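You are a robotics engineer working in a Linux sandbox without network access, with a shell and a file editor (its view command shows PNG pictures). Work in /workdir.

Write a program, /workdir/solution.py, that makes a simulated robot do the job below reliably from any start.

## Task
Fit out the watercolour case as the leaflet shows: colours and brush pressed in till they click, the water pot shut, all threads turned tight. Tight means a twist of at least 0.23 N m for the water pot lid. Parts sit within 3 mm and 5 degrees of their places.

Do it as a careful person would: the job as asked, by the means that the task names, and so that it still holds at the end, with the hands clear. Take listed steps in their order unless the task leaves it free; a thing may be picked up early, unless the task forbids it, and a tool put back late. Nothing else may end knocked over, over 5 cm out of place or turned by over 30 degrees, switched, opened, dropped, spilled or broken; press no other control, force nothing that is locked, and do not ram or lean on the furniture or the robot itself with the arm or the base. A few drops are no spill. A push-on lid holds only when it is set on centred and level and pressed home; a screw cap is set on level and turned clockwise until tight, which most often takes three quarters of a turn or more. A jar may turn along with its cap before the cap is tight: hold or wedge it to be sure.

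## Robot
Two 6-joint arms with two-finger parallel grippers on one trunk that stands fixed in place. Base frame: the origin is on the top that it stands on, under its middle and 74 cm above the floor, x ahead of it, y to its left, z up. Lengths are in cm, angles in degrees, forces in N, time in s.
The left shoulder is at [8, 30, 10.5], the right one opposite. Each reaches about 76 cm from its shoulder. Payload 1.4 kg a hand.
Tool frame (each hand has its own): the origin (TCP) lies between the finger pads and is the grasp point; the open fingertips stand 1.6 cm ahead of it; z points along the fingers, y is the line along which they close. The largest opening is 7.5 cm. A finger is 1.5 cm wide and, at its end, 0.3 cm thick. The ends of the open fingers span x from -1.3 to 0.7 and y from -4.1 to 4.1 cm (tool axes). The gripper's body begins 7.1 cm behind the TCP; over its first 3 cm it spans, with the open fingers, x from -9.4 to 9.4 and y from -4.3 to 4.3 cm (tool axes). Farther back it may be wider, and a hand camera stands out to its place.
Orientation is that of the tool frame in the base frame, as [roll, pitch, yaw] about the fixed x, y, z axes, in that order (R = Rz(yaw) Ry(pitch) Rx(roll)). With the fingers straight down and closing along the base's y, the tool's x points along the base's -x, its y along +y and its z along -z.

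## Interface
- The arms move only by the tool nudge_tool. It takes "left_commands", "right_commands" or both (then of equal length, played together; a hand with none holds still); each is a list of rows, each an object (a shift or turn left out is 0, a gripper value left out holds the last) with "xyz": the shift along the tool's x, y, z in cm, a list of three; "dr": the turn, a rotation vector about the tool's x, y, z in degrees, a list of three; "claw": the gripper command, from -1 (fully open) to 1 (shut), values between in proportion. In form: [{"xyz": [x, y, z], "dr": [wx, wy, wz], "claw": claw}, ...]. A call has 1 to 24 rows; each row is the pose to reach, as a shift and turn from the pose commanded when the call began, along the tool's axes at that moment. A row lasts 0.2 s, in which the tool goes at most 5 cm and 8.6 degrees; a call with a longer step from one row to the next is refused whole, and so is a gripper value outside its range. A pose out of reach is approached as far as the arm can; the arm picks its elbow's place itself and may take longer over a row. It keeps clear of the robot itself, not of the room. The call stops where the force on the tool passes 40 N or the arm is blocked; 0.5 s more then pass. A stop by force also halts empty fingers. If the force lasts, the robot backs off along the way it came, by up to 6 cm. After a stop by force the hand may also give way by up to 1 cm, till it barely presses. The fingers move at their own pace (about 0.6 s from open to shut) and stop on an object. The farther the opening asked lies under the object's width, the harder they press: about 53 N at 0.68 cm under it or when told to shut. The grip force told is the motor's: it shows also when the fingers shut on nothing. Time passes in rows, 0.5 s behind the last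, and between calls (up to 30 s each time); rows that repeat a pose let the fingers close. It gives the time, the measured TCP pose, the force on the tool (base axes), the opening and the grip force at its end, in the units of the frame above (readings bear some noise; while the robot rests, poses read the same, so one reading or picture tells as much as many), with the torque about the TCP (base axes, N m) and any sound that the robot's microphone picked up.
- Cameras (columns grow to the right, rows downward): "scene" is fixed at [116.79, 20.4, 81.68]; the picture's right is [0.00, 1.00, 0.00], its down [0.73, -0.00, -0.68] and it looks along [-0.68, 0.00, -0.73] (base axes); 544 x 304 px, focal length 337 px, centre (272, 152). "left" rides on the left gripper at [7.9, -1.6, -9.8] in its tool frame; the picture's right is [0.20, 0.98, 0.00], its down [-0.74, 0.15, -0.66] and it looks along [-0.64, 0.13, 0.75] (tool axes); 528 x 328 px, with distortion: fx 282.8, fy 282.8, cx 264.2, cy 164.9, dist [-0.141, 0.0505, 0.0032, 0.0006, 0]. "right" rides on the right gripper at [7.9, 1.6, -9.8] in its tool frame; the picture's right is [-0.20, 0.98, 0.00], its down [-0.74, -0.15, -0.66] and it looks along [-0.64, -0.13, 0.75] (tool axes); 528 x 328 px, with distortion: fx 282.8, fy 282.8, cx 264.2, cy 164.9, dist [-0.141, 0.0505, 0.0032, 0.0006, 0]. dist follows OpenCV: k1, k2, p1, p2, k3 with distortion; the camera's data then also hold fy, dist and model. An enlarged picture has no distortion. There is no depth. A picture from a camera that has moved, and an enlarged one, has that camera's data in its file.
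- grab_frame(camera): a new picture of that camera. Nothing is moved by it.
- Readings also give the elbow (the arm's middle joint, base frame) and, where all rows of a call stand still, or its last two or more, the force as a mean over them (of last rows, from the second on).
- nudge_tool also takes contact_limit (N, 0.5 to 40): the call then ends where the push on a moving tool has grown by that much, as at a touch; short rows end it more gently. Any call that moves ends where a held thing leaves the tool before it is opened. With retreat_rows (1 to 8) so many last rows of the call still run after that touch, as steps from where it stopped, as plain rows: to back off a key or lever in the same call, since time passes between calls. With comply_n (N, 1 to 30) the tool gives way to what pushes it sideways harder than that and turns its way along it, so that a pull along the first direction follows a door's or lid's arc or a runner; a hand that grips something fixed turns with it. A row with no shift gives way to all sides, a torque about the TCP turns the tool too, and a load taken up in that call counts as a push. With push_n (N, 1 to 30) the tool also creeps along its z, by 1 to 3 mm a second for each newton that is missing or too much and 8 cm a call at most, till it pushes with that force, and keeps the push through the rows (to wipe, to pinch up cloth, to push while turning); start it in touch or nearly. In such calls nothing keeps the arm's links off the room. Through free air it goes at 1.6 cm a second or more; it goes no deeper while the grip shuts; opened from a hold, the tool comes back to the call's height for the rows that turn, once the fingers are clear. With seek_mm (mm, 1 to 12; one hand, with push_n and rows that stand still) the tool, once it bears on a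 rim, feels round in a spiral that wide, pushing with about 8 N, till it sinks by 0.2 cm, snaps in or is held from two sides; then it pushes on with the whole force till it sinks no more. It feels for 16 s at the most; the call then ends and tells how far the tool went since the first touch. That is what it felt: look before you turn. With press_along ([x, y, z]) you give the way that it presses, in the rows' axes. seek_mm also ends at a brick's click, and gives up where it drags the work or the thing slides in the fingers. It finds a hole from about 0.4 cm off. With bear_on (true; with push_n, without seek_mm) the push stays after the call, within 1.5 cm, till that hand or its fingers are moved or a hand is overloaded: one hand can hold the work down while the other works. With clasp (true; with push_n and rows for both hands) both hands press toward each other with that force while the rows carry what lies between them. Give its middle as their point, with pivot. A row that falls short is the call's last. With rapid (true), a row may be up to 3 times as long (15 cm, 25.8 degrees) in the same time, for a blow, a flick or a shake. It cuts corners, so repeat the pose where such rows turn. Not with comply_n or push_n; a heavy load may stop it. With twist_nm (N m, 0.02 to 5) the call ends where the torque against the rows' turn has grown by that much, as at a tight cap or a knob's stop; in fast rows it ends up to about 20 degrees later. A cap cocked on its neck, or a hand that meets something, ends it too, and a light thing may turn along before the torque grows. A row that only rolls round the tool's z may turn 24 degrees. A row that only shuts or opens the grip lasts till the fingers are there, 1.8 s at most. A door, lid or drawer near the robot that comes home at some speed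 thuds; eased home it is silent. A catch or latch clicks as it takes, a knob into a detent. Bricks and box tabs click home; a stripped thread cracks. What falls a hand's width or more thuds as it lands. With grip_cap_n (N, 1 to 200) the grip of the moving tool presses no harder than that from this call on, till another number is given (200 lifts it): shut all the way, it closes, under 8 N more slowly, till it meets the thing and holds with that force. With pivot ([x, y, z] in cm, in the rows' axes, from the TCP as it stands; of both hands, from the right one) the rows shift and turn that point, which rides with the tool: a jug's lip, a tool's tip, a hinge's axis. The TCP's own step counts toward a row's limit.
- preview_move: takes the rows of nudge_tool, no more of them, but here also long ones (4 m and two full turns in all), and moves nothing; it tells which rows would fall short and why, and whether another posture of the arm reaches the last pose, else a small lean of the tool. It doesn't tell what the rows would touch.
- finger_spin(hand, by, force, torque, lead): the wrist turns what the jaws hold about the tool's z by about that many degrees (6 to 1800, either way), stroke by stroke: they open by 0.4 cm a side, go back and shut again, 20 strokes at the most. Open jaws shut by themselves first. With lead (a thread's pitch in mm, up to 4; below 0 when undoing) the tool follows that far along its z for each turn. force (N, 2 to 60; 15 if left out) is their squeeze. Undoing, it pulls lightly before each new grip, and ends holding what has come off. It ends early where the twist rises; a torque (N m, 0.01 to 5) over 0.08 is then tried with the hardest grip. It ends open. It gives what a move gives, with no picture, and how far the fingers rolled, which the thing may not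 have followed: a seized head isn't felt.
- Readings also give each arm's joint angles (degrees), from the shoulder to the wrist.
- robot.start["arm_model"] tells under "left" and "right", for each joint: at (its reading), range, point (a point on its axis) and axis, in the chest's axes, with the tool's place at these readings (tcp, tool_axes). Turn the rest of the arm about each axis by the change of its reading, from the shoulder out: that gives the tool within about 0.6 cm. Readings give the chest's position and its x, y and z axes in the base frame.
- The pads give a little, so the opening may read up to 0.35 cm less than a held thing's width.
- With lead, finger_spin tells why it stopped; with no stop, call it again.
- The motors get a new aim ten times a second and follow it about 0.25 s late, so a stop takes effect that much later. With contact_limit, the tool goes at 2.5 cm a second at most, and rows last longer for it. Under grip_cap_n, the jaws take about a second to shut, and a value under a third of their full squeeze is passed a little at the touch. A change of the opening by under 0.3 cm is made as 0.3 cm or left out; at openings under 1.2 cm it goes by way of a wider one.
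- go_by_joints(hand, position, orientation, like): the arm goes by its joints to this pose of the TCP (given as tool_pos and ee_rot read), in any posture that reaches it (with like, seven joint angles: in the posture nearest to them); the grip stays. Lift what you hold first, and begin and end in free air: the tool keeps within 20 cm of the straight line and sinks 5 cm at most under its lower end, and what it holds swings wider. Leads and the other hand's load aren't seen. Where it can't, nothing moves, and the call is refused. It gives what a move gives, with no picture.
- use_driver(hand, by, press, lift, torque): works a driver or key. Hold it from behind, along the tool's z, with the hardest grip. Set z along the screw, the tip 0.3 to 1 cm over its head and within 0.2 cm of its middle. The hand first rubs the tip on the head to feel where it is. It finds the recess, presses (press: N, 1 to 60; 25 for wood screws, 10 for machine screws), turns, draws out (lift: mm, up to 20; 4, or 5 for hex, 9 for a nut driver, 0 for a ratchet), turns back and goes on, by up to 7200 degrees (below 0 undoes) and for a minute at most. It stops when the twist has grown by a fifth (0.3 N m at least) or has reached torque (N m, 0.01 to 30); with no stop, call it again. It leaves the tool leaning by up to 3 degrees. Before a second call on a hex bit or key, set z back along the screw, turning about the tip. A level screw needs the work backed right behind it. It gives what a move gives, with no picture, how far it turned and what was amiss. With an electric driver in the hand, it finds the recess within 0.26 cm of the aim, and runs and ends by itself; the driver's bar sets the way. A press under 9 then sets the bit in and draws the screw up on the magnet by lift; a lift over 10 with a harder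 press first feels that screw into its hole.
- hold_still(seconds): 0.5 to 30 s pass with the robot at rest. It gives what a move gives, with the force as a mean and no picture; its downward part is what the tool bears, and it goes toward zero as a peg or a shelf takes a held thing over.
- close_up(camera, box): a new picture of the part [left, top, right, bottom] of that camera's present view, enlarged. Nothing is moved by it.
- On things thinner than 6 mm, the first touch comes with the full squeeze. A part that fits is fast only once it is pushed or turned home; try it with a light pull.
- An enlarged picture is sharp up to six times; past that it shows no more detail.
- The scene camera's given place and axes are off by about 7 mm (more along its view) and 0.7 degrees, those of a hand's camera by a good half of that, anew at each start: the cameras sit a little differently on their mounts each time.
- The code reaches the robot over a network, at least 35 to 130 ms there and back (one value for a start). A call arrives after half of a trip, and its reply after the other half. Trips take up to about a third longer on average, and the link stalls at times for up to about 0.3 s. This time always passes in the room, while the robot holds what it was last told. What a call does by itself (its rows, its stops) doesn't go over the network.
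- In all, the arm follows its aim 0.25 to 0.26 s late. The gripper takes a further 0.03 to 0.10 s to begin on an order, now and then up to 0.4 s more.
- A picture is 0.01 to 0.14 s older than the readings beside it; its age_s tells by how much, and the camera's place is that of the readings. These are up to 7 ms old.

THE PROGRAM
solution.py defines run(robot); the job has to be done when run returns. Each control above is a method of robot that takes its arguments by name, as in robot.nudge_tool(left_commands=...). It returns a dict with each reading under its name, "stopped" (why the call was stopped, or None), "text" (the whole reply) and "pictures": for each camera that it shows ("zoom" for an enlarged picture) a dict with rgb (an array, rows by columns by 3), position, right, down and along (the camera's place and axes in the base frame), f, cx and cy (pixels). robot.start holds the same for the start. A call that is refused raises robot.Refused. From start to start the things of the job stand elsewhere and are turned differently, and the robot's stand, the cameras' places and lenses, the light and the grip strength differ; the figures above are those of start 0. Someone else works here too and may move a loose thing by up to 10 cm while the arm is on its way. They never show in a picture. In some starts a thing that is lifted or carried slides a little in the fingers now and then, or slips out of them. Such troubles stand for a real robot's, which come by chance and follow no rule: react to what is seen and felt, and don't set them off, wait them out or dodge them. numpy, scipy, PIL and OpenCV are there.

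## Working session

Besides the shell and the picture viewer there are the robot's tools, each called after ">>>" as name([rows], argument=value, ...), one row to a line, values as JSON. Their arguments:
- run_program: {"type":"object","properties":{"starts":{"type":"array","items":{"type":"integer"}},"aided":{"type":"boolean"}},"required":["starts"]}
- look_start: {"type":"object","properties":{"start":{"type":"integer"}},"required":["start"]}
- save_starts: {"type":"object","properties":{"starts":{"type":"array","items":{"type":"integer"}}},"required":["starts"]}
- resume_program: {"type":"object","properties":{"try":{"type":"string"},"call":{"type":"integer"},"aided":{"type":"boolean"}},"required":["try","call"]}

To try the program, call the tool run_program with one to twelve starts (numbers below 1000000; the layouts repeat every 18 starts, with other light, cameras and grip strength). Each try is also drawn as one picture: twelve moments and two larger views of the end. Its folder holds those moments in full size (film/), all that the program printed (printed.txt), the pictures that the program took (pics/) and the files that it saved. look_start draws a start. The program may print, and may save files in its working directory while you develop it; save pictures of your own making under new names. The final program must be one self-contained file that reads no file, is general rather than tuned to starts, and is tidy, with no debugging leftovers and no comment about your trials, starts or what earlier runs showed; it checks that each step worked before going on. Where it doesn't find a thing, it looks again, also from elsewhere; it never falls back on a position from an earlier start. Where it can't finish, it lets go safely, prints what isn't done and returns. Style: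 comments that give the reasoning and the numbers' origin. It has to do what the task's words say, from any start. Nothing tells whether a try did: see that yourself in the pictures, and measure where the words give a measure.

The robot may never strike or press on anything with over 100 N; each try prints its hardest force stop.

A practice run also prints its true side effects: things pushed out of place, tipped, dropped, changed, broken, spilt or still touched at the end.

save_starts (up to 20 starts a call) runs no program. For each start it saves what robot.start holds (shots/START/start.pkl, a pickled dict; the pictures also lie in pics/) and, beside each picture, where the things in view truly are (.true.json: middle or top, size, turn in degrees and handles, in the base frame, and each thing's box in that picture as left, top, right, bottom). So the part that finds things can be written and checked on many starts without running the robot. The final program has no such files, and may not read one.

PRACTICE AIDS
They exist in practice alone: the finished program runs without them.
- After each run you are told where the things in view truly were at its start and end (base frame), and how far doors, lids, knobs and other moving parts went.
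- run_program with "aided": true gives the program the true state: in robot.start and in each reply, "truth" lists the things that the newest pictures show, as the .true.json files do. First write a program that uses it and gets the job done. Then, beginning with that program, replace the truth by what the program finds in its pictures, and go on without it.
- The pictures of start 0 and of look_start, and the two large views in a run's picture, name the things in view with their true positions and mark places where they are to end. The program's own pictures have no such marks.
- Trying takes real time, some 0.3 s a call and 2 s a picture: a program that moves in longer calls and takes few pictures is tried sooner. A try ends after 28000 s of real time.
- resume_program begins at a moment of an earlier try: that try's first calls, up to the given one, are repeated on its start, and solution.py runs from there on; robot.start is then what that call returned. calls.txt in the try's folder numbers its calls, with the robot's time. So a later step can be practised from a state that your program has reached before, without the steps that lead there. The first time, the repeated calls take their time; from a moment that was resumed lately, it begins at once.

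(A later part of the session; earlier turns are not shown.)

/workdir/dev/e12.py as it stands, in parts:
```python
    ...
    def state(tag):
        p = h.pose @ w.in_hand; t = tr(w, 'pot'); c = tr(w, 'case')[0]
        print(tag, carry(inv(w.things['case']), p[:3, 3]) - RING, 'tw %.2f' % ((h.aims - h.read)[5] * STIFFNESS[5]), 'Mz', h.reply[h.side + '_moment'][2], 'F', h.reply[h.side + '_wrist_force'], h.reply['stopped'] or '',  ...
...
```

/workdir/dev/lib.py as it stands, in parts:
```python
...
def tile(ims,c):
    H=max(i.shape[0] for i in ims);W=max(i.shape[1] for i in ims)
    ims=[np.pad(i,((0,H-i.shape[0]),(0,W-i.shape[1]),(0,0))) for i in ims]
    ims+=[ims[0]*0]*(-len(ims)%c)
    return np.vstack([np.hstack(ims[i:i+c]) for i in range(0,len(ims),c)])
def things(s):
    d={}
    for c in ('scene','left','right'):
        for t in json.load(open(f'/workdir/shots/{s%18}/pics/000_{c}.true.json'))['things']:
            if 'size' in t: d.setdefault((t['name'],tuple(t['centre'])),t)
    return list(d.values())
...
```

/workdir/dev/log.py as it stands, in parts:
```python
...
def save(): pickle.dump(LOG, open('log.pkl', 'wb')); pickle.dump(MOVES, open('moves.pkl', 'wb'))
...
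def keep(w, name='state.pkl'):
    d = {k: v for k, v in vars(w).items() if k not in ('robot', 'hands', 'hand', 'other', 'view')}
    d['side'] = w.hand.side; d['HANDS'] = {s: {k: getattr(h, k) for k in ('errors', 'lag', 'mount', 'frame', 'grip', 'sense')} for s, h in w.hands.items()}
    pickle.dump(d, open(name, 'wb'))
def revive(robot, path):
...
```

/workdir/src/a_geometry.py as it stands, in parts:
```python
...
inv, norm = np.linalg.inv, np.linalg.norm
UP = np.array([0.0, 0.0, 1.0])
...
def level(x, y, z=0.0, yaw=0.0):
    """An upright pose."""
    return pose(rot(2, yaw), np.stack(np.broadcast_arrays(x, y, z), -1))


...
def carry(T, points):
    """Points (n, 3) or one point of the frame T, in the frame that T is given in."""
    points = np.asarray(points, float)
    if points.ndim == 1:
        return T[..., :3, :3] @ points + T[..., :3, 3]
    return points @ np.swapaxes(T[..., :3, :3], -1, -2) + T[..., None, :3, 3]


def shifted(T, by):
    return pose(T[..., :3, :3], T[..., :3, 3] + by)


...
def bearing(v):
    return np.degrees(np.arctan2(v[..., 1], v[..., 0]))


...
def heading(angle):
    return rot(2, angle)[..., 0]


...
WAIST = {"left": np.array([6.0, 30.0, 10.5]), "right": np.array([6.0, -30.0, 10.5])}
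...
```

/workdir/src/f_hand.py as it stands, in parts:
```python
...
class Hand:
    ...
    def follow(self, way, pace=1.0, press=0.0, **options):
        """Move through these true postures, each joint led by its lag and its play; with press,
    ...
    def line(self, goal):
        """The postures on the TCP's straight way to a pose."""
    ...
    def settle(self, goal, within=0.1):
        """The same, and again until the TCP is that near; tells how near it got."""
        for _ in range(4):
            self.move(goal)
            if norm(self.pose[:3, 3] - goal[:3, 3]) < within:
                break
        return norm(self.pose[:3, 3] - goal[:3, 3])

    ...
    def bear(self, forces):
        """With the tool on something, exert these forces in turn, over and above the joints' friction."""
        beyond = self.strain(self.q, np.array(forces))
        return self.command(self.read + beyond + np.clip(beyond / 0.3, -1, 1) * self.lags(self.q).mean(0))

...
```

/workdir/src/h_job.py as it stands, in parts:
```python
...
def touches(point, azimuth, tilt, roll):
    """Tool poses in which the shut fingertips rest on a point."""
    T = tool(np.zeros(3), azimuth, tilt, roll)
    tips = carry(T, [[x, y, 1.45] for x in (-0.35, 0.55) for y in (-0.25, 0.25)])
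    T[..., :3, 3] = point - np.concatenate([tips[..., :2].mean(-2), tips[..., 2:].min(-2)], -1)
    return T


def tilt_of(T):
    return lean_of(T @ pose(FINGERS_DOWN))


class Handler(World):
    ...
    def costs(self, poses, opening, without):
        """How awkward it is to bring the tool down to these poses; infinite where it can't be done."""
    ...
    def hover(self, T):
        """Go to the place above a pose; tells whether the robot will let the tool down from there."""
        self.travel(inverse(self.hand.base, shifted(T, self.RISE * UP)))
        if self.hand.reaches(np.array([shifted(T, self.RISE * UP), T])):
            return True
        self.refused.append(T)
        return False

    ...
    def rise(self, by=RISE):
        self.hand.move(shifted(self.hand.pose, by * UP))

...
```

>>> run_program(starts=[0,4,12,17], aided=true)

```text
start 0: the program ran to its end; ended at 113 s after 81 calls; force stops 0; side effects: none; picture: runs/033_start0/film.png
truly, at the start (base frame, cm): watercolour case middle [46.6, 30.1, 1.5], turned 45.0 degrees; water pot middle [57.9, 46.5, 2.2], turned 51.0 degrees; watercolour block middle [51.6, 10.6, 0.8], turned 32.0 degrees; watercolour block middle [34.1, 2.2, 0.8], turned 56.0 degrees; watercolour block middle [24.4, 10.3, 0.8], turned 75.0 degrees; watercolour block middle [68.8, 44.0, 0.8], turned 57.0 degrees; watercolour block middle [18.4, 20.9, 0.8], turned 61.0 degrees; watercolour block middle [81.0, 39.8, 0.8], turned 73.0 degrees; watercolour block middle [35.4, 13.5, 0.8], turned 72.0 degrees; watercolour block middle [27.0, 16.9, 0.8], turned 21.0 degrees; watercolour block middle [64.9, 30.8, 0.8], turned 37.0 degrees; watercolour block middle [29.0, -5.3, 0.8], turned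 57.0 degrees; water pot lid middle [59.9, 59.4, 0.7], turned -116.0 degrees; travel brush middle [45.1, 46.8, 1.8], turned 47.0 degrees; brush rest middle [44.6, 46.3, 0.9], turned 47.0 degrees; watercolour leaflet middle [29.2, 56.3, 13.3], turned 39.0 degrees
truly, at the end (base frame, cm): watercolour case middle [46.6, 30.1, 1.5], turned 45.0 degrees; water pot middle [57.9, 46.5, 2.2], turned 51.0 degrees; watercolour block middle [51.6, 10.6, 0.8], turned 32.0 degrees; watercolour block middle [34.1, 2.2, 0.8], turned 56.0 degrees; watercolour block middle [24.4, 10.3, 0.8], turned 75.0 degrees; watercolour block middle [59.5, 41.3, 0.8], turned 52.0 degrees; watercolour block middle [18.4, 20.9, 0.8], turned 61.0 degrees; watercolour block middle [64.1, 37.7, 0.8], turned 73.0 degrees; watercolour block middle [35.4, 13.5, 0.8], turned 72.0 degrees; watercolour block middle [27.0, 16.9, 0.8], turned 21.0 degrees; watercolour block middle [64.9, 30.8, 0.8], turned 37.0 degrees; watercolour block middle [29.0, -5.3, 0.8], turned 57.0 degrees; water pot lid middle [59.9, 59.4, 0.7], turned -116.0 degrees; travel brush middle [45.1, 46.8, 1.8], turned 47.0 degrees; watercolour leaflet middle [29.2, 56.3, 13.3], turned 39.0 degrees; brush rest middle [44.6, 46.3, 0.9], turned 47.0 degrees
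== 0 0 survey
start [('block', [51.6, 10.6, 0.8], 0), ('block', [68.8, 44.0, 0.8], 0), ('block', [81.0, 39.8, 0.8], 0), ('block', [64.9, 30.8, 0.8], 0), ('t lid', [59.9, 59.4, 0.7], 0)]
{'case': array([46.62, 30.04]), 'leaflet': array([34.6 , 49.13]), 'blue': array([80.81, 39.71]), 'pink': array([68.57, 43.93]), 'brown': array([64.61, 30.69]), 'lid': array([59.68, 59.4 ]), 'yellow': array([51.34, 10.43]), 'pot': array([57.64, 46.53]), 'black': array([28.75, -5.44]), 'green': array([26.72, 16.78]), 'red': array([24.06, 10.18]), 'orange': array([33.84,  2.01]), 'rest': array([44.73, 46.44]), 'brush': array([44.73, 46.44]), 'purple': array([18.12, 20.73]), 'teal': array([35.43, 13.33])}
pink [68.57 43.93]
  . 37 40 drag pink
   before [69.1  43.95  1.38] tilt 35 [ 8.03 60.19 46.77 38.31 -2.43 86.78]
   after [62.18 40.64  1.67] None
pink [61.92 40.6 ]
pink [('block', [51.6, 10.6, 0.8], 0), ('block', [62.2, 40.7, 0.8], 0), ('block', [81.0, 39.8, 0.8], 0), ('block', [64.9, 30.8, 0.8], 0), ('t lid', [59.9, 59.4, 0.7], 0)]
blue [80.81 39.71]
  . 50 61 drag blue
  STOP 60 76.7 stopped in row 3 (left hand): the arm was blocked (hand on something outside); the commanded pose is now the measured one
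   before [81.89 39.7   2.1 ] tilt 72 [  6.84  76.43  37.58  -4.88 -14.8  -65.44]
   after [69.93 40.86  1.88] None
blue [69.39 40.8 ]
blue [('block', [51.6, 10.6, 0.8], 0), ('block', [59.5, 41.3, 0.8], 0), ('block', [70.5, 40.3, 0.8], 0), ('block', [64.9, 30.8, 0.8], 0), ('t lid', [59.9, 59.4, 0.7], 0)]
blue [69.39 40.8 ]
  . 65 85 drag blue
blue [70.69 40.47]
blue [('block', [51.6, 10.6, 0.8], 0), ('block', [59.5, 41.3, 0.8], 0), ('block', [70.5, 40.3, 0.8], 0), ('block', [64.9, 30.8, 0.8], 0), ('t lid', [59.9, 59.4, 0.7], 0)]
blue [70.69 40.47]
  . 69 88 drag blue
   before [70.99 40.14  1.46] tilt 35 [  7.38  61.16  44.72  39.8    7.67 100.7 ]
   after [64.06 37.33  1.64] None
blue [63.66 37.39]
blue [('block', [51.6, 10.6, 0.8], 0), ('block', [59.5, 41.3, 0.8], 0), ('block', [64.1, 37.7, 0.8], 0), ('block', [64.9, 30.8, 0.8], 0), ('t lid', [59.9, 59.4, 0.7], 0)]

start 4: the program ran to its end; ended at 75 s after 51 calls; force stops 0; side effects: none; picture: runs/033_start4/film.png
truly, at the start (base frame, cm): watercolour case middle [41.1, -40.9, 1.5], turned -48.0 degrees; water pot middle [62.4, -45.9, 2.2], turned -58.0 degrees; watercolour block middle [25.2, -27.8, 0.8], turned -57.0 degrees; watercolour block middle [19.5, -13.4, 0.8], turned -46.0 degrees; watercolour block middle [22.0, -17.1, 0.8], turned -20.0 degrees; watercolour block middle [46.0, -62.8, 0.8], turned -50.0 degrees; watercolour block middle [35.2, -18.6, 0.8], turned -35.0 degrees; watercolour block middle [63.8, -66.5, 0.8], turned -70.0 degrees; watercolour block middle [14.9, -35.7, 0.8], turned -18.0 degrees; watercolour block middle [31.0, -25.0, 0.8], turned -40.0 degrees; watercolour block middle [42.2, -60.3, 0.8], turned -46.0 degrees; watercolour block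 middle [15.8, -24.7, 0.8], turned -99.0 degrees; water pot lid middle [65.6, -55.9, 0.7], turned 170.0 degrees; travel brush middle [44.6, -27.9, 1.8], turned -40.0 degrees; etching press drive gear middle [44.0, 29.8, 7.0], turned to 0.0 degrees (shut 0.0, open 360.0); etching press roller middle [59.1, 45.0, 16.3], turned to 0.0 degrees (shut 0.0, open 360.0)
truly, at the end (base frame, cm): watercolour case middle [41.1, -40.9, 1.5], turned -48.0 degrees; water pot middle [62.4, -45.9, 2.2], turned -58.0 degrees; watercolour block middle [25.2, -27.8, 0.8], turned -57.0 degrees; watercolour block middle [19.5, -13.4, 0.8], turned -46.0 degrees; watercolour block middle [22.0, -17.1, 0.8], turned -20.0 degrees; watercolour block middle [46.0, -62.8, 0.8], turned -50.0 degrees; watercolour block middle [35.2, -18.6, 0.8], turned -35.0 degrees; watercolour block middle [62.2, -64.4, 1.1], turned -25.0 degrees; watercolour block middle [14.9, -35.7, 0.8], turned -18.0 degrees; watercolour block middle [31.0, -25.0, 0.8], turned -40.0 degrees; watercolour block middle [42.2, -60.3, 0.8], turned -46.0 degrees; watercolour block middle [15.8, -24.7, 0.8], turned -99.0 degrees; water pot lid middle [65.6, -55.9, 0.7], turned 170.0 degrees; travel brush middle [44.6, -27.9, 1.8], turned -40.0 degrees; etching press drive gear middle [44.0, 29.8, 7.0], turned to 0.0 degrees (shut 0.0, open 360.0); etching press roller middle [59.1, 45.0, 16.3], turned to 0.0 degrees (shut 0.0, open 360.0)
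truly, parts that move: etching press drive gear turns from 0 (shut) to 360 (open) degrees: 0 at the start, 0 to 0 on the way, 0 at the end; etching press roller turns from 0 (shut) to 360 (open) degrees: 0 at the start, 0 to 0 on the way, 0 at the end
== 0 0 survey
start [('block', [63.8, -66.5, 0.8], 0), ('t lid', [65.6, -55.9, 0.7], 0)]
{'case': array([ 41.13, -40.84]), 'leaflet': array([ 64.61, -31.67]), 'blue': array([ 63.59, -66.34]), 'pink': array([ 45.83, -62.64]), 'brown': array([ 42.03, -60.1 ]), 'lid': array([ 65.49, -55.77]), 'pot': array([ 62.26, -45.7 ]), 'black': array([ 15.67, -24.31]), 'red': array([ 21.89, -16.72]), 'orange': array([ 19.38, -12.95]), 'rest': array([ 44.32, -27.34]), 'green': array([ 31.13, -25.02]), 'yellow': array([ 25.2 , -27.75]), 'teal': array([ 14.76, -35.67]), 'brush': array([ 44.32, -27.34]), 'purple': array([ 35.2, -18.4])}
blue [ 63.59 -66.34]
  . 35 41 drag blue
  STOP 45 61.2 stopped in row 3 (right hand): the arm was blocked (hand on something outside); the commanded pose is now the measured one
   before [ 64.49 -67.28   1.93] tilt 46 [-37.14  66.07  41.84  26.13  -3.2   86.4 ]
   after [ 50.4  -58.3    0.25] None
blue [ 49.81 -57.75]
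blue [('block', [62.2, -64.4, 1.1], 90), ('t lid', [65.6, -55.9, 0.7], 0)]

start 12: the program ran to its end; ended at 158 s after 129 calls; force stops 0; side effects: none; picture: runs/033_start12/film.png
truly, at the start (base frame, cm): watercolour case middle [49.1, 33.9, 1.5], turned 70.0 degrees; water pot middle [56.2, 57.6, 2.2], turned 36.0 degrees; watercolour block middle [35.4, 16.2, 0.8], turned 56.0 degrees; watercolour block middle [20.7, 11.4, 0.8], turned 53.0 degrees; watercolour block middle [70.4, 50.8, 0.8], turned 31.0 degrees; watercolour block middle [24.2, 20.2, 0.8], turned 18.0 degrees; watercolour block middle [80.2, 47.3, 0.8], turned 78.0 degrees; watercolour block middle [40.6, 12.9, 0.8], turned 20.0 degrees; watercolour block middle [31.5, 22.7, 0.8], turned 57.0 degrees; watercolour block middle [70.8, 41.1, 0.8], turned 43.0 degrees; watercolour block middle [30.1, 1.1, 0.8], turned -6.0 degrees; water pot lid middle [66.5, 56.9, 0.7], turned -145.0 degrees; travel brush middle [40.8, 51.4, 1.8], turned 57.0 degrees; brush rest middle [40.4, 50.9, 0.9], turned 57.0 degrees; watercolour leaflet middle [29.4, 66.7, 13.3], turned 49.0 degrees
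truly, at the end (base frame, cm): watercolour case middle [49.1, 33.9, 1.5], turned 70.0 degrees; water pot middle [52.0, 50.6, 2.2], turned 35.0 degrees; watercolour block middle [35.4, 16.2, 0.8], turned 56.0 degrees; watercolour block middle [20.7, 11.4, 0.8], turned 53.0 degrees; watercolour block middle [21.7, 32.4, 0.8], turned 77.0 degrees; watercolour block middle [59.7, 50.0, 0.8], turned -169.0 degrees; watercolour block middle [24.2, 20.2, 0.8], turned 18.0 degrees; watercolour block middle [79.7, 47.4, 0.8], turned 79.0 degrees; watercolour block middle [40.6, 12.9, 0.8], turned 20.0 degrees; watercolour block middle [31.5, 22.7, 0.8], turned 57.0 degrees; watercolour block middle [70.8, 41.1, 0.8], turned 43.0 degrees; watercolour block middle [30.1, 1.1, 0.8], turned -6.0 degrees; water pot lid middle [65.2, 61.5, 0.7], turned -154.0 degrees; travel brush middle [40.8, 51.4, 1.8], turned 57.0 degrees; brush rest middle [40.4, 50.9, 0.9], turned 57.0 degrees; watercolour leaflet middle [29.4, 66.7, 13.3], turned 49.0 degrees
[66.79, 56.83]), 'pot': array([56.41, 57.55]), 'black': array([30.16,  1.  ]), 'purple': array([24.26, 20.09]), 'orange': array([20.74, 11.32]), 'rest': array([40.58, 50.95]), 'green': array([31.44, 22.71]), 'teal': array([40.44, 12.74]), 'red': array([21.59, 32.46]), 'brush': array([40.58, 50.95]), 'yellow': array([35.24, 16.16])}
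pink [70.59 50.73]
  . 39 44 drag pink
  STOP 47 63.6 stopped in row 3 (left hand): the arm was blocked (hand on something outside); the commanded pose is now the measured one
   before [71.05 51.3   1.84] tilt 46 [ 19.19  60.4   52.93  21.56  -9.23 -99.08]
   after [54.45 49.8   0.18] None
pink [53.94 49.41]
pink [('block', [69.0, 50.2, 1.1], 90), ('block', [80.2, 47.3, 0.8], 0), ('block', [70.8, 41.1, 0.8], 0), ('t lid', [66.5, 56.9, 0.7], 0)]
blue [80.42 47.25]
  . 52 73 drag blue
  STOP 58 83.5 stopped in row 4 (left hand): the arm was blocked (hand on something outside); the commanded pose is now the measured one
   before [80.88 47.62  2.68] tilt 71 [ 17.39  83.95  25.45  -0.13   4.15 -87.34]
   after [72.78 47.34  1.76] None
blue [72.3  47.14]
blue [('block', [80.2, 47.3, 0.8], 0), ('block', [70.8, 41.1, 0.8], 0), ('t lid', [66.5, 56.9, 0.7], 0)]
blue [72.3  47.14]
  . 62 91 drag blue
  . 65 94 search blue
blue [80.42 47.25]
blue [('block', [61.7, 50.1, 0.8], 180), ('block', [80.2, 47.3, 0.8], 0), ('block', [70.8, 41.1, 0.8], 0), ('t lid', [66.5, 56.9, 0.7], 0)]
blue [80.42 47.25]
  . 81 96 drag blue
  STOP 92 115.1 stopped in row 3 (left hand): the arm was blocked (hand on something outside); the commanded pose is now the measured one
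   before [80.77 47.31  1.81] tilt 72 [ 17.18  82.48  31.71  -6.02   4.05 -88.51]
   after [72.68 47.29  1.24] None
blue [72.14 47.19]
blue [('block', [79.7, 47.4, 0.8], 0), ('block', [70.8, 41.1, 0.8], 0), ('t lid', [66.3, 57.3, 0.7], 0)]
lid [66.79 56.83]
  . 96 123 drag lid
  . 100 131 search lid
lid [66.26 62.55]
lid [('block', [59.7, 50.0, 0.8], 180), ('block', [79.7, 47.4, 0.8], 0), ('block', [70.8, 41.1, 0.8], 0), ('t lid', [66.0, 62.7, 0.7], 0)]
lid [66.26 62.55]
  . 116 133 drag lid
  STOP 124 146.6 stopped in row 3 (left hand): the arm was blocked (hand on something outside); the commanded pose is now the measured one
   before [66.01 63.07  1.72] tilt 46 [24.25 63.8  46.46 24.36 -3.1  87.14]
   after [59.24 53.35  1.43] None
lid [58.89 52.92]
lid [('block', [59.7, 50.0, 0.8], 180), ('block', [79.7, 47.4, 0.8], 0), ('block', [70.8, 41.1, 0.8], 0), ('t lid', [65.2, 61.5, 0.7], 0)]

start 17: the program ran to its end; ended at 75 s after 49 calls; force stops 0; side effects: none; picture: runs/033_start17/film.png
truly, at the start (base frame, cm): watercolour case middle [43.7, -33.8, 1.5], turned -38.0 degrees; water pot middle [60.9, -43.9, 2.2], turned -24.0 degrees; watercolour block middle [21.7, -30.0, 0.8], turned -60.0 degrees; watercolour block middle [23.5, -20.4, 0.8], turned -22.0 degrees; watercolour block middle [23.5, -9.2, 0.8], turned -25.0 degrees; watercolour block middle [46.0, -56.9, 0.8], turned -20.0 degrees; watercolour block middle [25.7, -13.2, 0.8], turned -47.0 degrees; watercolour block middle [72.9, -55.5, 0.8], turned -76.0 degrees; watercolour block middle [15.3, -21.8, 0.8], turned -24.0 degrees; watercolour block middle [46.9, -14.6, 0.8], turned -89.0 degrees; watercolour block middle [41.4, -50.1, 0.8], turned -60.0 degrees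; watercolour block middle [20.4, -24.7, 0.8], turned -37.0 degrees; water pot lid middle [61.5, -59.2, 0.7], turned 132.0 degrees; travel brush middle [56.7, -27.2, 1.8], turned -51.0 degrees; etching press drive gear middle [44.0, 36.9, 7.0], turned to 0.0 degrees (shut 0.0, open 360.0); etching press roller middle [59.1, 52.0, 16.3], turned to 0.0 degrees (shut 0.0, open 360.0)
truly, at the end (base frame, cm): watercolour case middle [43.7, -33.8, 1.5], turned -38.0 degrees; water pot middle [60.9, -43.9, 2.2], turned -24.0 degrees; watercolour block middle [23.5, -20.4, 0.8], turned -22.0 degrees; watercolour block middle [23.5, -9.2, 0.8], turned -25.0 degrees; watercolour block middle [46.0, -56.9, 0.8], turned -20.0 degrees; watercolour block middle [25.7, -13.2, 0.8], turned -47.0 degrees; watercolour block middle [62.5, -49.5, 1.1], turned -29.0 degrees; watercolour block middle [46.9, -14.6, 0.8], turned -89.0 degrees; watercolour block middle [41.4, -50.1, 0.8], turned -60.0 degrees; water pot lid middle [61.5, -59.2, 0.7], turned 132.0 degrees; travel brush middle [56.7, -27.2, 1.8], turned -51.0 degrees; etching press drive gear middle [44.0, 36.9, 7.0], turned to 0.0 degrees (shut 0.0, open 360.0); etching press roller middle [59.1, 52.0, 16.3], turned to 0.0 degrees (shut 0.0, open 360.0)
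truly, parts that move: etching press drive gear turns from 0 (shut) to 360 (open) degrees: 0 at the start, 0 to 0 on the way, 0 at the end; etching press roller turns from 0 (shut) to 360 (open) degrees: 0 at the start, 0 to 0 on the way, 0 at the end
== 0 0 survey
start [('block', [72.9, -55.5, 0.8], 0), ('t lid', [61.5, -59.2, 0.7], 0)]
{'case': array([ 43.71, -33.75]), 'leaflet': array([ 66.99, -22.11]), 'pink': array([ 45.76, -56.95]), 'blue': array([ 72.67, -55.68]), 'lid': array([ 61.25, -59.36]), 'teal': array([ 15.23, -21.52]), 'pot': array([ 60.82, -44.  ]), 'purple': array([ 25.71, -13.05]), 'red': array([23.52, -8.94]), 'orange': array([ 23.45, -20.16]), 'rest': array([ 56.51, -26.66]), 'yellow': array([ 21.65, -30.03]), 'black': array([ 20.36, -24.66]), 'brown': array([ 41.34, -50.18]), 'brush': array([ 56.51, -26.66]), 'green': array([ 47.07, -14.41])}
blue [ 72.67 -55.68]
  . 36 42 drag blue
   before [ 73.58 -56.1    1.51] tilt 50 [-22.15  67.86  42.8   20.21  10.43  98.57]
   after [ 58.21 -49.91   0.25] None
blue [ 57.62 -49.51]
blue [('block', [62.5, -49.5, 1.1], 90), ('t lid', [61.5, -59.2, 0.7], 0)]
```

```bash
cd /workdir && cat > dev/e17.py <<'E'
def run(robot):
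    w = revive(robot, '/workdir/runs/033_start0/state.pkl'); h = w.hand; h.grip = 1
    name = 'yellow'; w.things['pink'] = level(68.8, 44, 0, 57); w.things['blue'] = level(81, 39.8, 0, 73)
    def where():
        r = w.robot.grab_frame(camera='scene'); r2 = w.robot.grab_frame(camera='left')
        t = min([t for t in r['truth'] + r2['truth'] if 'block' in t['name']], key=lambda t: norm(t['centre'][:2] - w.things[name][:2, 3]))
        return np.array(t['centre']), t['yaw'], t['tilt']
    try:
        for tilt, roll in ((35, 90), (45, 90), (55, 90), (65, 90), (35, 0), (45, 0), (52, 35), (58, 50), (62, 65), (20, 90), (0, 0)):
            c, yaw, tl = where(); w.things[name] = level(c[0] - .2, c[1] - .15, 0, yaw); top = w.things[name][:3, 3] + 2 * c[2] * UP
            out = bearing(top - WAIST['left']); T = touches(top, out + np.array([0., 0]), np.array([tilt, tilt]), np.array([roll, -roll]))
            cost = w.costs(T, 0, [name]); T = T[cost.argmin()]
            if cost.min() == np.inf: print(tilt, roll, 'no'); continue
            w.hover(T); h.settle(shifted(T, UP), .2); h.follow(h.line(T), .15); h.bear([-3 * UP] * 2)
            res = []
            for d in (-3, 3):
                a = carry(h.pose, [0, 0, 1.45]); c0 = c
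                h.follow(h.line(shifted(h.pose, d * heading(out))), .2, press=3); b = carry(h.pose, [0, 0, 1.45]); c, yaw, tl = where()
                print(tilt, roll, 'tip z %.2f %.2f' % (a[2], b[2]), 'tip', (b - a)[:2], 'block', (c - c0)[:2], tl, 'tilt now %.0f' % tilt_of(h.pose), 'F', h.reply['left_wrist_force'])
                if norm((b - a - c + c0)[:2]) > .8: break
            w.rise()
    finally: keep(w); save()
E
./mk dev/log.py dev/e17.py
```

```text
(no output)
```

>>> resume_program(try="033_start0", call=36, aided=true)

```text
start 0: the program ran to its end; ended at 156 s after 142 calls; force stops 0; side effects: none; picture: runs/034_start0/film.png
truly, at the start (base frame, cm): watercolour case middle [46.6, 30.1, 1.5], turned 45.0 degrees; water pot middle [57.9, 46.5, 2.2], turned 51.0 degrees; watercolour block middle [51.6, 10.6, 0.8], turned 32.0 degrees; watercolour block middle [34.1, 2.2, 0.8], turned 56.0 degrees; watercolour block middle [24.4, 10.3, 0.8], turned 75.0 degrees; watercolour block middle [68.8, 44.0, 0.8], turned 57.0 degrees; watercolour block middle [18.4, 20.9, 0.8], turned 61.0 degrees; watercolour block middle [81.0, 39.8, 0.8], turned 73.0 degrees; watercolour block middle [35.4, 13.5, 0.8], turned 72.0 degrees; watercolour block middle [27.0, 16.9, 0.8], turned 21.0 degrees; watercolour block middle [64.9, 30.8, 0.8], turned 37.0 degrees; watercolour block middle [29.0, -5.3, 0.8], turned 57.0 degrees; water pot lid middle [59.9, 59.4, 0.7], turned -116.0 degrees; travel brush middle [45.1, 46.8, 1.8], turned 47.0 degrees; brush rest middle [44.6, 46.3, 0.9], turned 47.0 degrees; watercolour leaflet middle [29.2, 56.3, 13.3], turned 39.0 degrees
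truly, at the end (base frame, cm): watercolour case middle [46.6, 30.1, 1.5], turned 45.0 degrees; water pot middle [57.9, 46.5, 2.2], turned 51.0 degrees; watercolour block middle [52.4, 11.2, 0.8], turned 65.0 degrees; watercolour block middle [34.1, 2.2, 0.8], turned 56.0 degrees; watercolour block middle [24.4, 10.3, 0.8], turned 75.0 degrees; watercolour block middle [68.8, 44.0, 0.8], turned 57.0 degrees; watercolour block middle [18.4, 20.9, 0.8], turned 61.0 degrees; watercolour block middle [81.0, 39.8, 0.8], turned 73.0 degrees; watercolour block middle [35.4, 13.5, 0.8], turned 72.0 degrees; watercolour block middle [27.0, 16.9, 0.8], turned 21.0 degrees; watercolour block middle [64.9, 30.8, 0.8], turned 37.0 degrees; watercolour block middle [29.0, -5.3, 0.8], turned 57.0 degrees; water pot lid middle [59.9, 59.4, 0.7], turned -116.0 degrees; travel brush middle [45.1, 46.8, 1.8], turned 47.0 degrees; brush rest middle [44.6, 46.3, 0.9], turned 47.0 degrees
35 90 tip z 1.73 1.77 tip [-2.45  1.23] block [-2.3  1.2] 0 tilt now 36 F [5.8, -2.2, 1.3]
35 90 tip z 1.77 1.74 tip [ 2.51 -1.1 ] block [ 2.5 -0.9] 0 tilt now 35 F [-6.4, 2.8, 3.9]
45 90 tip z 1.73 1.77 tip [-2.63  1.21] block [-2.3  1.2] 0 tilt now 45 F [3.8, -1.5, 0.9]
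45 90 tip z 1.77 1.76 tip [ 2.58 -1.06] block [ 2.5 -1. ] 0 tilt now 45 F [-5.6, 1.4, 3.6]
55 90 tip z 1.72 1.76 tip [-2.68  1.11] block [-2.2  0.9] 0 tilt now 55 F [4.5, -1.3, -0.1]
55 90 tip z 1.76 1.79 tip [ 2.72 -1.06] block [ 2.6 -0.9] 0 tilt now 55 F [-5.4, 1.7, 5.1]
65 90 tip z 1.70 1.75 tip [-2.73  1.01] block [-2.4  0.9] 0 tilt now 65 F [4.3, -1.1, -1.4]
65 90 tip z 1.75 1.79 tip [ 2.76 -1.14] block [ 2.4 -0.9] 0 tilt now 65 F [-5.5, 0.8, 5.4]
35 0 tip z 1.99 2.03 tip [-2.35  0.97] block [-2.   0.9] 0 tilt now 36 F [6.4, -3.0, 2.9]
35 0 tip z 2.03 2.04 tip [ 2.29 -0.93] block [ 1.7 -0.8] 0 tilt now 35 F [-7.7, 3.6, 2.9]
45 0 tip z 2.09 0.82 tip [-3.45  1.39] block [ 0.9 -0.1] 0 tilt now 43 F [5.1, -2.0, -1.1]
52 35 tip z 2.06 0.57 tip [-3.61  1.41] block [ 0.  -0.1] 0 tilt now 50 F [5.7, -3.5, -0.7]
58 50 tip z 2.02 0.54 tip [-3.4  1.4] block [-0.5  0.2] 0 tilt now 56 F [4.5, -2.9, -3.1]
62 65 tip z 1.99 1.95 tip [-2.75  1.07] block [-2.4  0.9] 0 tilt now 63 F [4.5, -2.8, -0.7]
62 65 tip z 1.95 1.95 tip [ 2.8  -1.07] block [ 2.6 -1.3] 0 tilt now 63 F [-4.7, 2.2, 5.3]
20 90 tip z 1.70 1.77 tip [-2.36  0.98] block [-2.1  0.9] 0 tilt now 21 F [6.1, -2.8, 1.5]
20 90 tip z 1.77 1.72 tip [ 2.18 -0.94] block [ 2.  -0.7] 0 tilt now 20 F [-7.7, 2.5, 3.7]
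0 0 no
```

```bash
cd /workdir && cat > dev/e18.py <<'E'
def run(robot):
    w = revive(robot, '/workdir/runs/033_start4/state.pkl'); h = w.hand; h.grip = 1
    name = 'blue'; w.things[name] = level(63.6, -66.35, 0, -70); ims = []
    def where(tag):
        r2 = w.robot.grab_frame(camera=h.side); ims.append(r2['pictures'][h.side]['rgb'])
        t = min([t for t in r2['truth'] if 'block' in t['name']], key=lambda t: norm(t['centre'][:2] - w.things[name][:2, 3]))
        print(tag, 'tip', carry(h.pose, [0, 0, 1.45]), 'block', t['centre'], t['yaw'], t['tilt'], 'q', h.q, 'F', h.reply[h.side + '_wrist_force'])
    try:
        top = w.things[name][:3, 3] + 1.6 * UP; out = bearing(top - WAIST[h.side]); d = heading(150)
        T = touches(top - 0.4 * d, out + 10, 45, 90); print(w.costs(T[None], 0, [name]))
        w.hover(T); where('hover'); h.settle(shifted(T, UP), .2); where('settled'); h.follow(h.line(T), .15); where('touch'); h.bear([-3 * UP] * 2); where('bear')
        S = h.pose
        for k in (1, 2, 3, 6, 12):
            h.follow(h.line(shifted(S, k * d)), .2, press=3); where(k)
        w.rise()
    finally: keep(w); save(); cv2.imwrite('seq.png', np.vstack([np.hstack(ims[k:k + 3]) for k in (0, 3, 6)])[..., ::-1])
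E
./mk dev/log.py dev/e18.py
```

```text
(no output)
```

>>> resume_program(try="033_start4", call=35, aided=true)

```text
start 4: the program crashed; ended at 46 s after 3 calls; force stops 0; side effects: none; picture: runs/035_start4/film.png
truly, at the start (base frame, cm): watercolour case middle [41.1, -40.9, 1.5], turned -48.0 degrees; water pot middle [62.4, -45.9, 2.2], turned -58.0 degrees; watercolour block middle [25.2, -27.8, 0.8], turned -57.0 degrees; watercolour block middle [19.5, -13.4, 0.8], turned -46.0 degrees; watercolour block middle [22.0, -17.1, 0.8], turned -20.0 degrees; watercolour block middle [46.0, -62.8, 0.8], turned -50.0 degrees; watercolour block middle [35.2, -18.6, 0.8], turned -35.0 degrees; watercolour block middle [63.8, -66.5, 0.8], turned -70.0 degrees; watercolour block middle [14.9, -35.7, 0.8], turned -18.0 degrees; watercolour block middle [31.0, -25.0, 0.8], turned -40.0 degrees; watercolour block middle [42.2, -60.3, 0.8], turned -46.0 degrees; watercolour block middle [15.8, -24.7, 0.8], turned -99.0 degrees; water pot lid middle [65.6, -55.9, 0.7], turned 170.0 degrees; travel brush middle [44.6, -27.9, 1.8], turned -40.0 degrees; etching press drive gear middle [44.0, 29.8, 7.0], turned to 0.0 degrees (shut 0.0, open 360.0); etching press roller middle [59.1, 45.0, 16.3], turned to 0.0 degrees (shut 0.0, open 360.0)
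truly, at the end (base frame, cm): watercolour case middle [41.1, -40.9, 1.5], turned -48.0 degrees; water pot middle [62.4, -45.9, 2.2], turned -58.0 degrees; watercolour block middle [25.2, -27.8, 0.8], turned -57.0 degrees; watercolour block middle [19.5, -13.4, 0.8], turned -46.0 degrees; watercolour block middle [46.0, -62.8, 0.8], turned -50.0 degrees; watercolour block middle [35.2, -18.6, 0.8], turned -35.0 degrees; watercolour block middle [63.8, -66.5, 0.8], turned -70.0 degrees; watercolour block middle [14.9, -35.7, 0.8], turned -18.0 degrees; watercolour block middle [31.0, -25.0, 0.8], turned -40.0 degrees; watercolour block middle [42.2, -60.3, 0.8], turned -46.0 degrees; watercolour block middle [15.8, -24.7, 0.8], turned -99.0 degrees; water pot lid middle [65.6, -55.9, 0.7], turned 170.0 degrees; travel brush middle [44.6, -27.9, 1.8], turned -40.0 degrees; brush rest middle [44.1, -27.5, 0.9], turned -40.0 degrees; etching press drive gear middle [44.0, 29.8, 7.0], turned to 0.0 degrees (shut 0.0, open 360.0); watercolour leaflet middle [70.4, -24.9, 13.3], turned -37.0 degrees
truly, parts that move: etching press drive gear turns from 0 (shut) to 360 (open) degrees: 0 at the start, 0 to 0 on the way, 0 at the end; etching press roller turns from 0 (shut) to 360 (open) degrees: 0 at the start, 0 to 0 on the way, 0 at the end
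[inf]
Traceback (most recent call last):
  File "solution.py", line 2083, in run
    w.hover(T); where('hover'); h.settle(shifted(T, UP), .2); where('settled'); h.follow(h.line(T), .15); where('touch'); h.bear([-3 * UP] * 2); where('bear')
    ~~~~~~~^^^
  File "solution.py", line 1519, in hover
    self.travel(inverse(self.hand.base, shifted(T, self.RISE * UP)))
    ~~~~~~~~~~~^^^^^^^^^^^^^^^^^^^^^^^^^^^^^^^^^^^^^^^^^^^^^^^^^^^^^
  File "solution.py", line 1175, in travel
    raise Trouble("a place is out of the arm's reach")
<run_path>.Trouble: a place is out of the arm's reach

During handling of the above exception, another exception occurred:

Traceback (most recent call last):
  File "solution.py", line 2088, in run
    finally: keep(w); save(); cv2.imwrite('seq.png', np.vstack([np.hstack(ims[k:k + 3]) for k in (0, 3, 6)])[..., ::-1])
                                                                ~~~~~~~~~^^^^^^^^^^^^^^
ValueError: need at least one array to concatenate
```

```bash
cd /workdir && sed -i 's/T = touches(top - 0.4 \* d, out + 10, 45, 90); print(w.costs(T\[None\], 0, \[name\]))/T = touches(top - 0.4 * d, *grid(out + np.array([-15, 0, 15]), [45], [-90, 90])); T = T[w.costs(T, 0, [name]).argmin()]/' dev/e18.py && ./mk dev/log.py dev/e18.py
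```

```text
(no output)
```

>>> resume_program(try="033_start4", call=35, aided=true)

```text
start 4: the program ran to its end; ended at 74 s after 27 calls; force stops 0; side effects: none; picture: runs/036_start4/film.png
truly, at the start (base frame, cm): watercolour case middle [41.1, -40.9, 1.5], turned -48.0 degrees; water pot middle [62.4, -45.9, 2.2], turned -58.0 degrees; watercolour block middle [25.2, -27.8, 0.8], turned -57.0 degrees; watercolour block middle [19.5, -13.4, 0.8], turned -46.0 degrees; watercolour block middle [22.0, -17.1, 0.8], turned -20.0 degrees; watercolour block middle [46.0, -62.8, 0.8], turned -50.0 degrees; watercolour block middle [35.2, -18.6, 0.8], turned -35.0 degrees; watercolour block middle [63.8, -66.5, 0.8], turned -70.0 degrees; watercolour block middle [14.9, -35.7, 0.8], turned -18.0 degrees; watercolour block middle [31.0, -25.0, 0.8], turned -40.0 degrees; watercolour block middle [42.2, -60.3, 0.8], turned -46.0 degrees; watercolour block middle [15.8, -24.7, 0.8], turned -99.0 degrees; water pot lid middle [65.6, -55.9, 0.7], turned 170.0 degrees; travel brush middle [44.6, -27.9, 1.8], turned -40.0 degrees; etching press drive gear middle [44.0, 29.8, 7.0], turned to 0.0 degrees (shut 0.0, open 360.0); etching press roller middle [59.1, 45.0, 16.3], turned to 0.0 degrees (shut 0.0, open 360.0)
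truly, at the end (base frame, cm): watercolour case middle [41.1, -40.9, 1.5], turned -48.0 degrees; water pot middle [62.4, -45.9, 2.2], turned -58.0 degrees; watercolour block middle [19.5, -13.4, 0.8], turned -46.0 degrees; watercolour block middle [22.0, -17.1, 0.8], turned -20.0 degrees; watercolour block middle [46.0, -62.8, 0.8], turned -50.0 degrees; watercolour block middle [35.2, -18.6, 0.8], turned -35.0 degrees; watercolour block middle [61.5, -63.5, 1.1], turned -30.0 degrees; watercolour block middle [14.9, -35.7, 0.8], turned -18.0 degrees; watercolour block middle [31.0, -25.0, 0.8], turned -40.0 degrees; watercolour block middle [42.2, -60.3, 0.8], turned -46.0 degrees; water pot lid middle [65.6, -55.9, 0.7], turned 170.0 degrees; travel brush middle [44.6, -27.9, 1.8], turned -40.0 degrees; etching press drive gear middle [44.0, 29.8, 7.0], turned to 0.0 degrees (shut 0.0, open 360.0); brush rest middle [44.1, -27.5, 0.9], turned -40.0 degrees; watercolour leaflet middle [70.4, -24.9, 13.3], turned -37.0 degrees; etching press roller middle [59.1, 45.0, 16.3], turned to 0.0 degrees (shut 0.0, open 360.0)
truly, parts that move: etching press drive gear turns from 0 (shut) to 360 (open) degrees: 0 at the start, 0 to 0 on the way, 0 at the end; etching press roller turns from 0 (shut) to 360 (open) degrees: 0 at the start, 0 to 0 on the way, 0 at the end
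hover tip [ 64.03 -66.76   5.48] block [63.8, -66.5, 0.8] -70.0 0 q [-33.43  60.54  43.46  32.01  10.08  99.71] F [-9.8, 7.0, -0.2]
settled tip [ 63.82 -66.67   2.8 ] block [63.8, -66.5, 0.8] -70.0 0 q [-33.49  60.32  49.93  25.83  10.06  99.54] F [1.6, -0.4, -1.9]
touch tip [ 63.78 -66.59   1.92] block [63.9, -66.5, 0.8] -70.0 0 q [-33.45  60.38  51.88  23.74  10.07  99.59] F [1.6, -2.0, 2.9]
bear tip [ 63.76 -66.54   1.68] block [63.9, -66.6, 0.8] -70.0 0 q [-33.4   60.37  52.41  23.27  10.17  99.55] F [1.1, 0.1, 7.1]
1 tip [ 63.14 -66.08   1.88] block [63.5, -66.3, 0.8] -71.0 0 q [-33.37  57.3   58.22  19.95  10.14  99.54] F [8.9, -4.9, 2.6]
2 tip [ 62.31 -65.66   1.89] block [63.2, -66.1, 0.8] -71.0 2 q [-33.46  54.48  63.67  17.11  10.14  99.49] F [9.3, -4.9, 2.0]
3 tip [ 61.37 -64.93   1.92] block [62.4, -65.5, 1.2] -71.0 18 q [-33.51  51.41  69.26  14.69   9.7   99.49] F [7.2, -4.3, 2.3]
6 tip [ 58.31 -63.04   0.37] block [61.5, -63.5, 1.1] -30.0 90 q [-33.6   45.55  81.75  10.48   9.8   98.85] F [8.3, -3.5, 1.0]
12 tip [ 53.04 -60.     0.32] block [61.5, -63.5, 1.1] -30.0 90 q [-34.25  33.73 102.33   1.98   9.02  98.9 ] F [8.0, -3.6, -0.2]
```

```bash
cd /workdir && ls runs/033_start12/film; cat > tmp/m2.py <<'E'
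from dev.lib import *
F=sorted(glob.glob('runs/033_start12/film/*'))
ims=[cv2.imread(f)[...,::-1] for f in F]; print([i.shape for i in ims][:3])
wr(tile([cv2.resize(i,(640,int(640*i.shape[0]/i.shape[1]))) for i in ims[6:12]],2))
E
./py tmp/m2.py
```

```text
00_0s.png
01_11s.png
02_32s.png
03_47s.png
04_60s.png
05_78s.png
06_90s.png
07_97s.png
08_113s.png
09_131s.png
10_145s.png
11_158s.png
[(400, 640, 3), (400, 640, 3), (400, 640, 3)]
```

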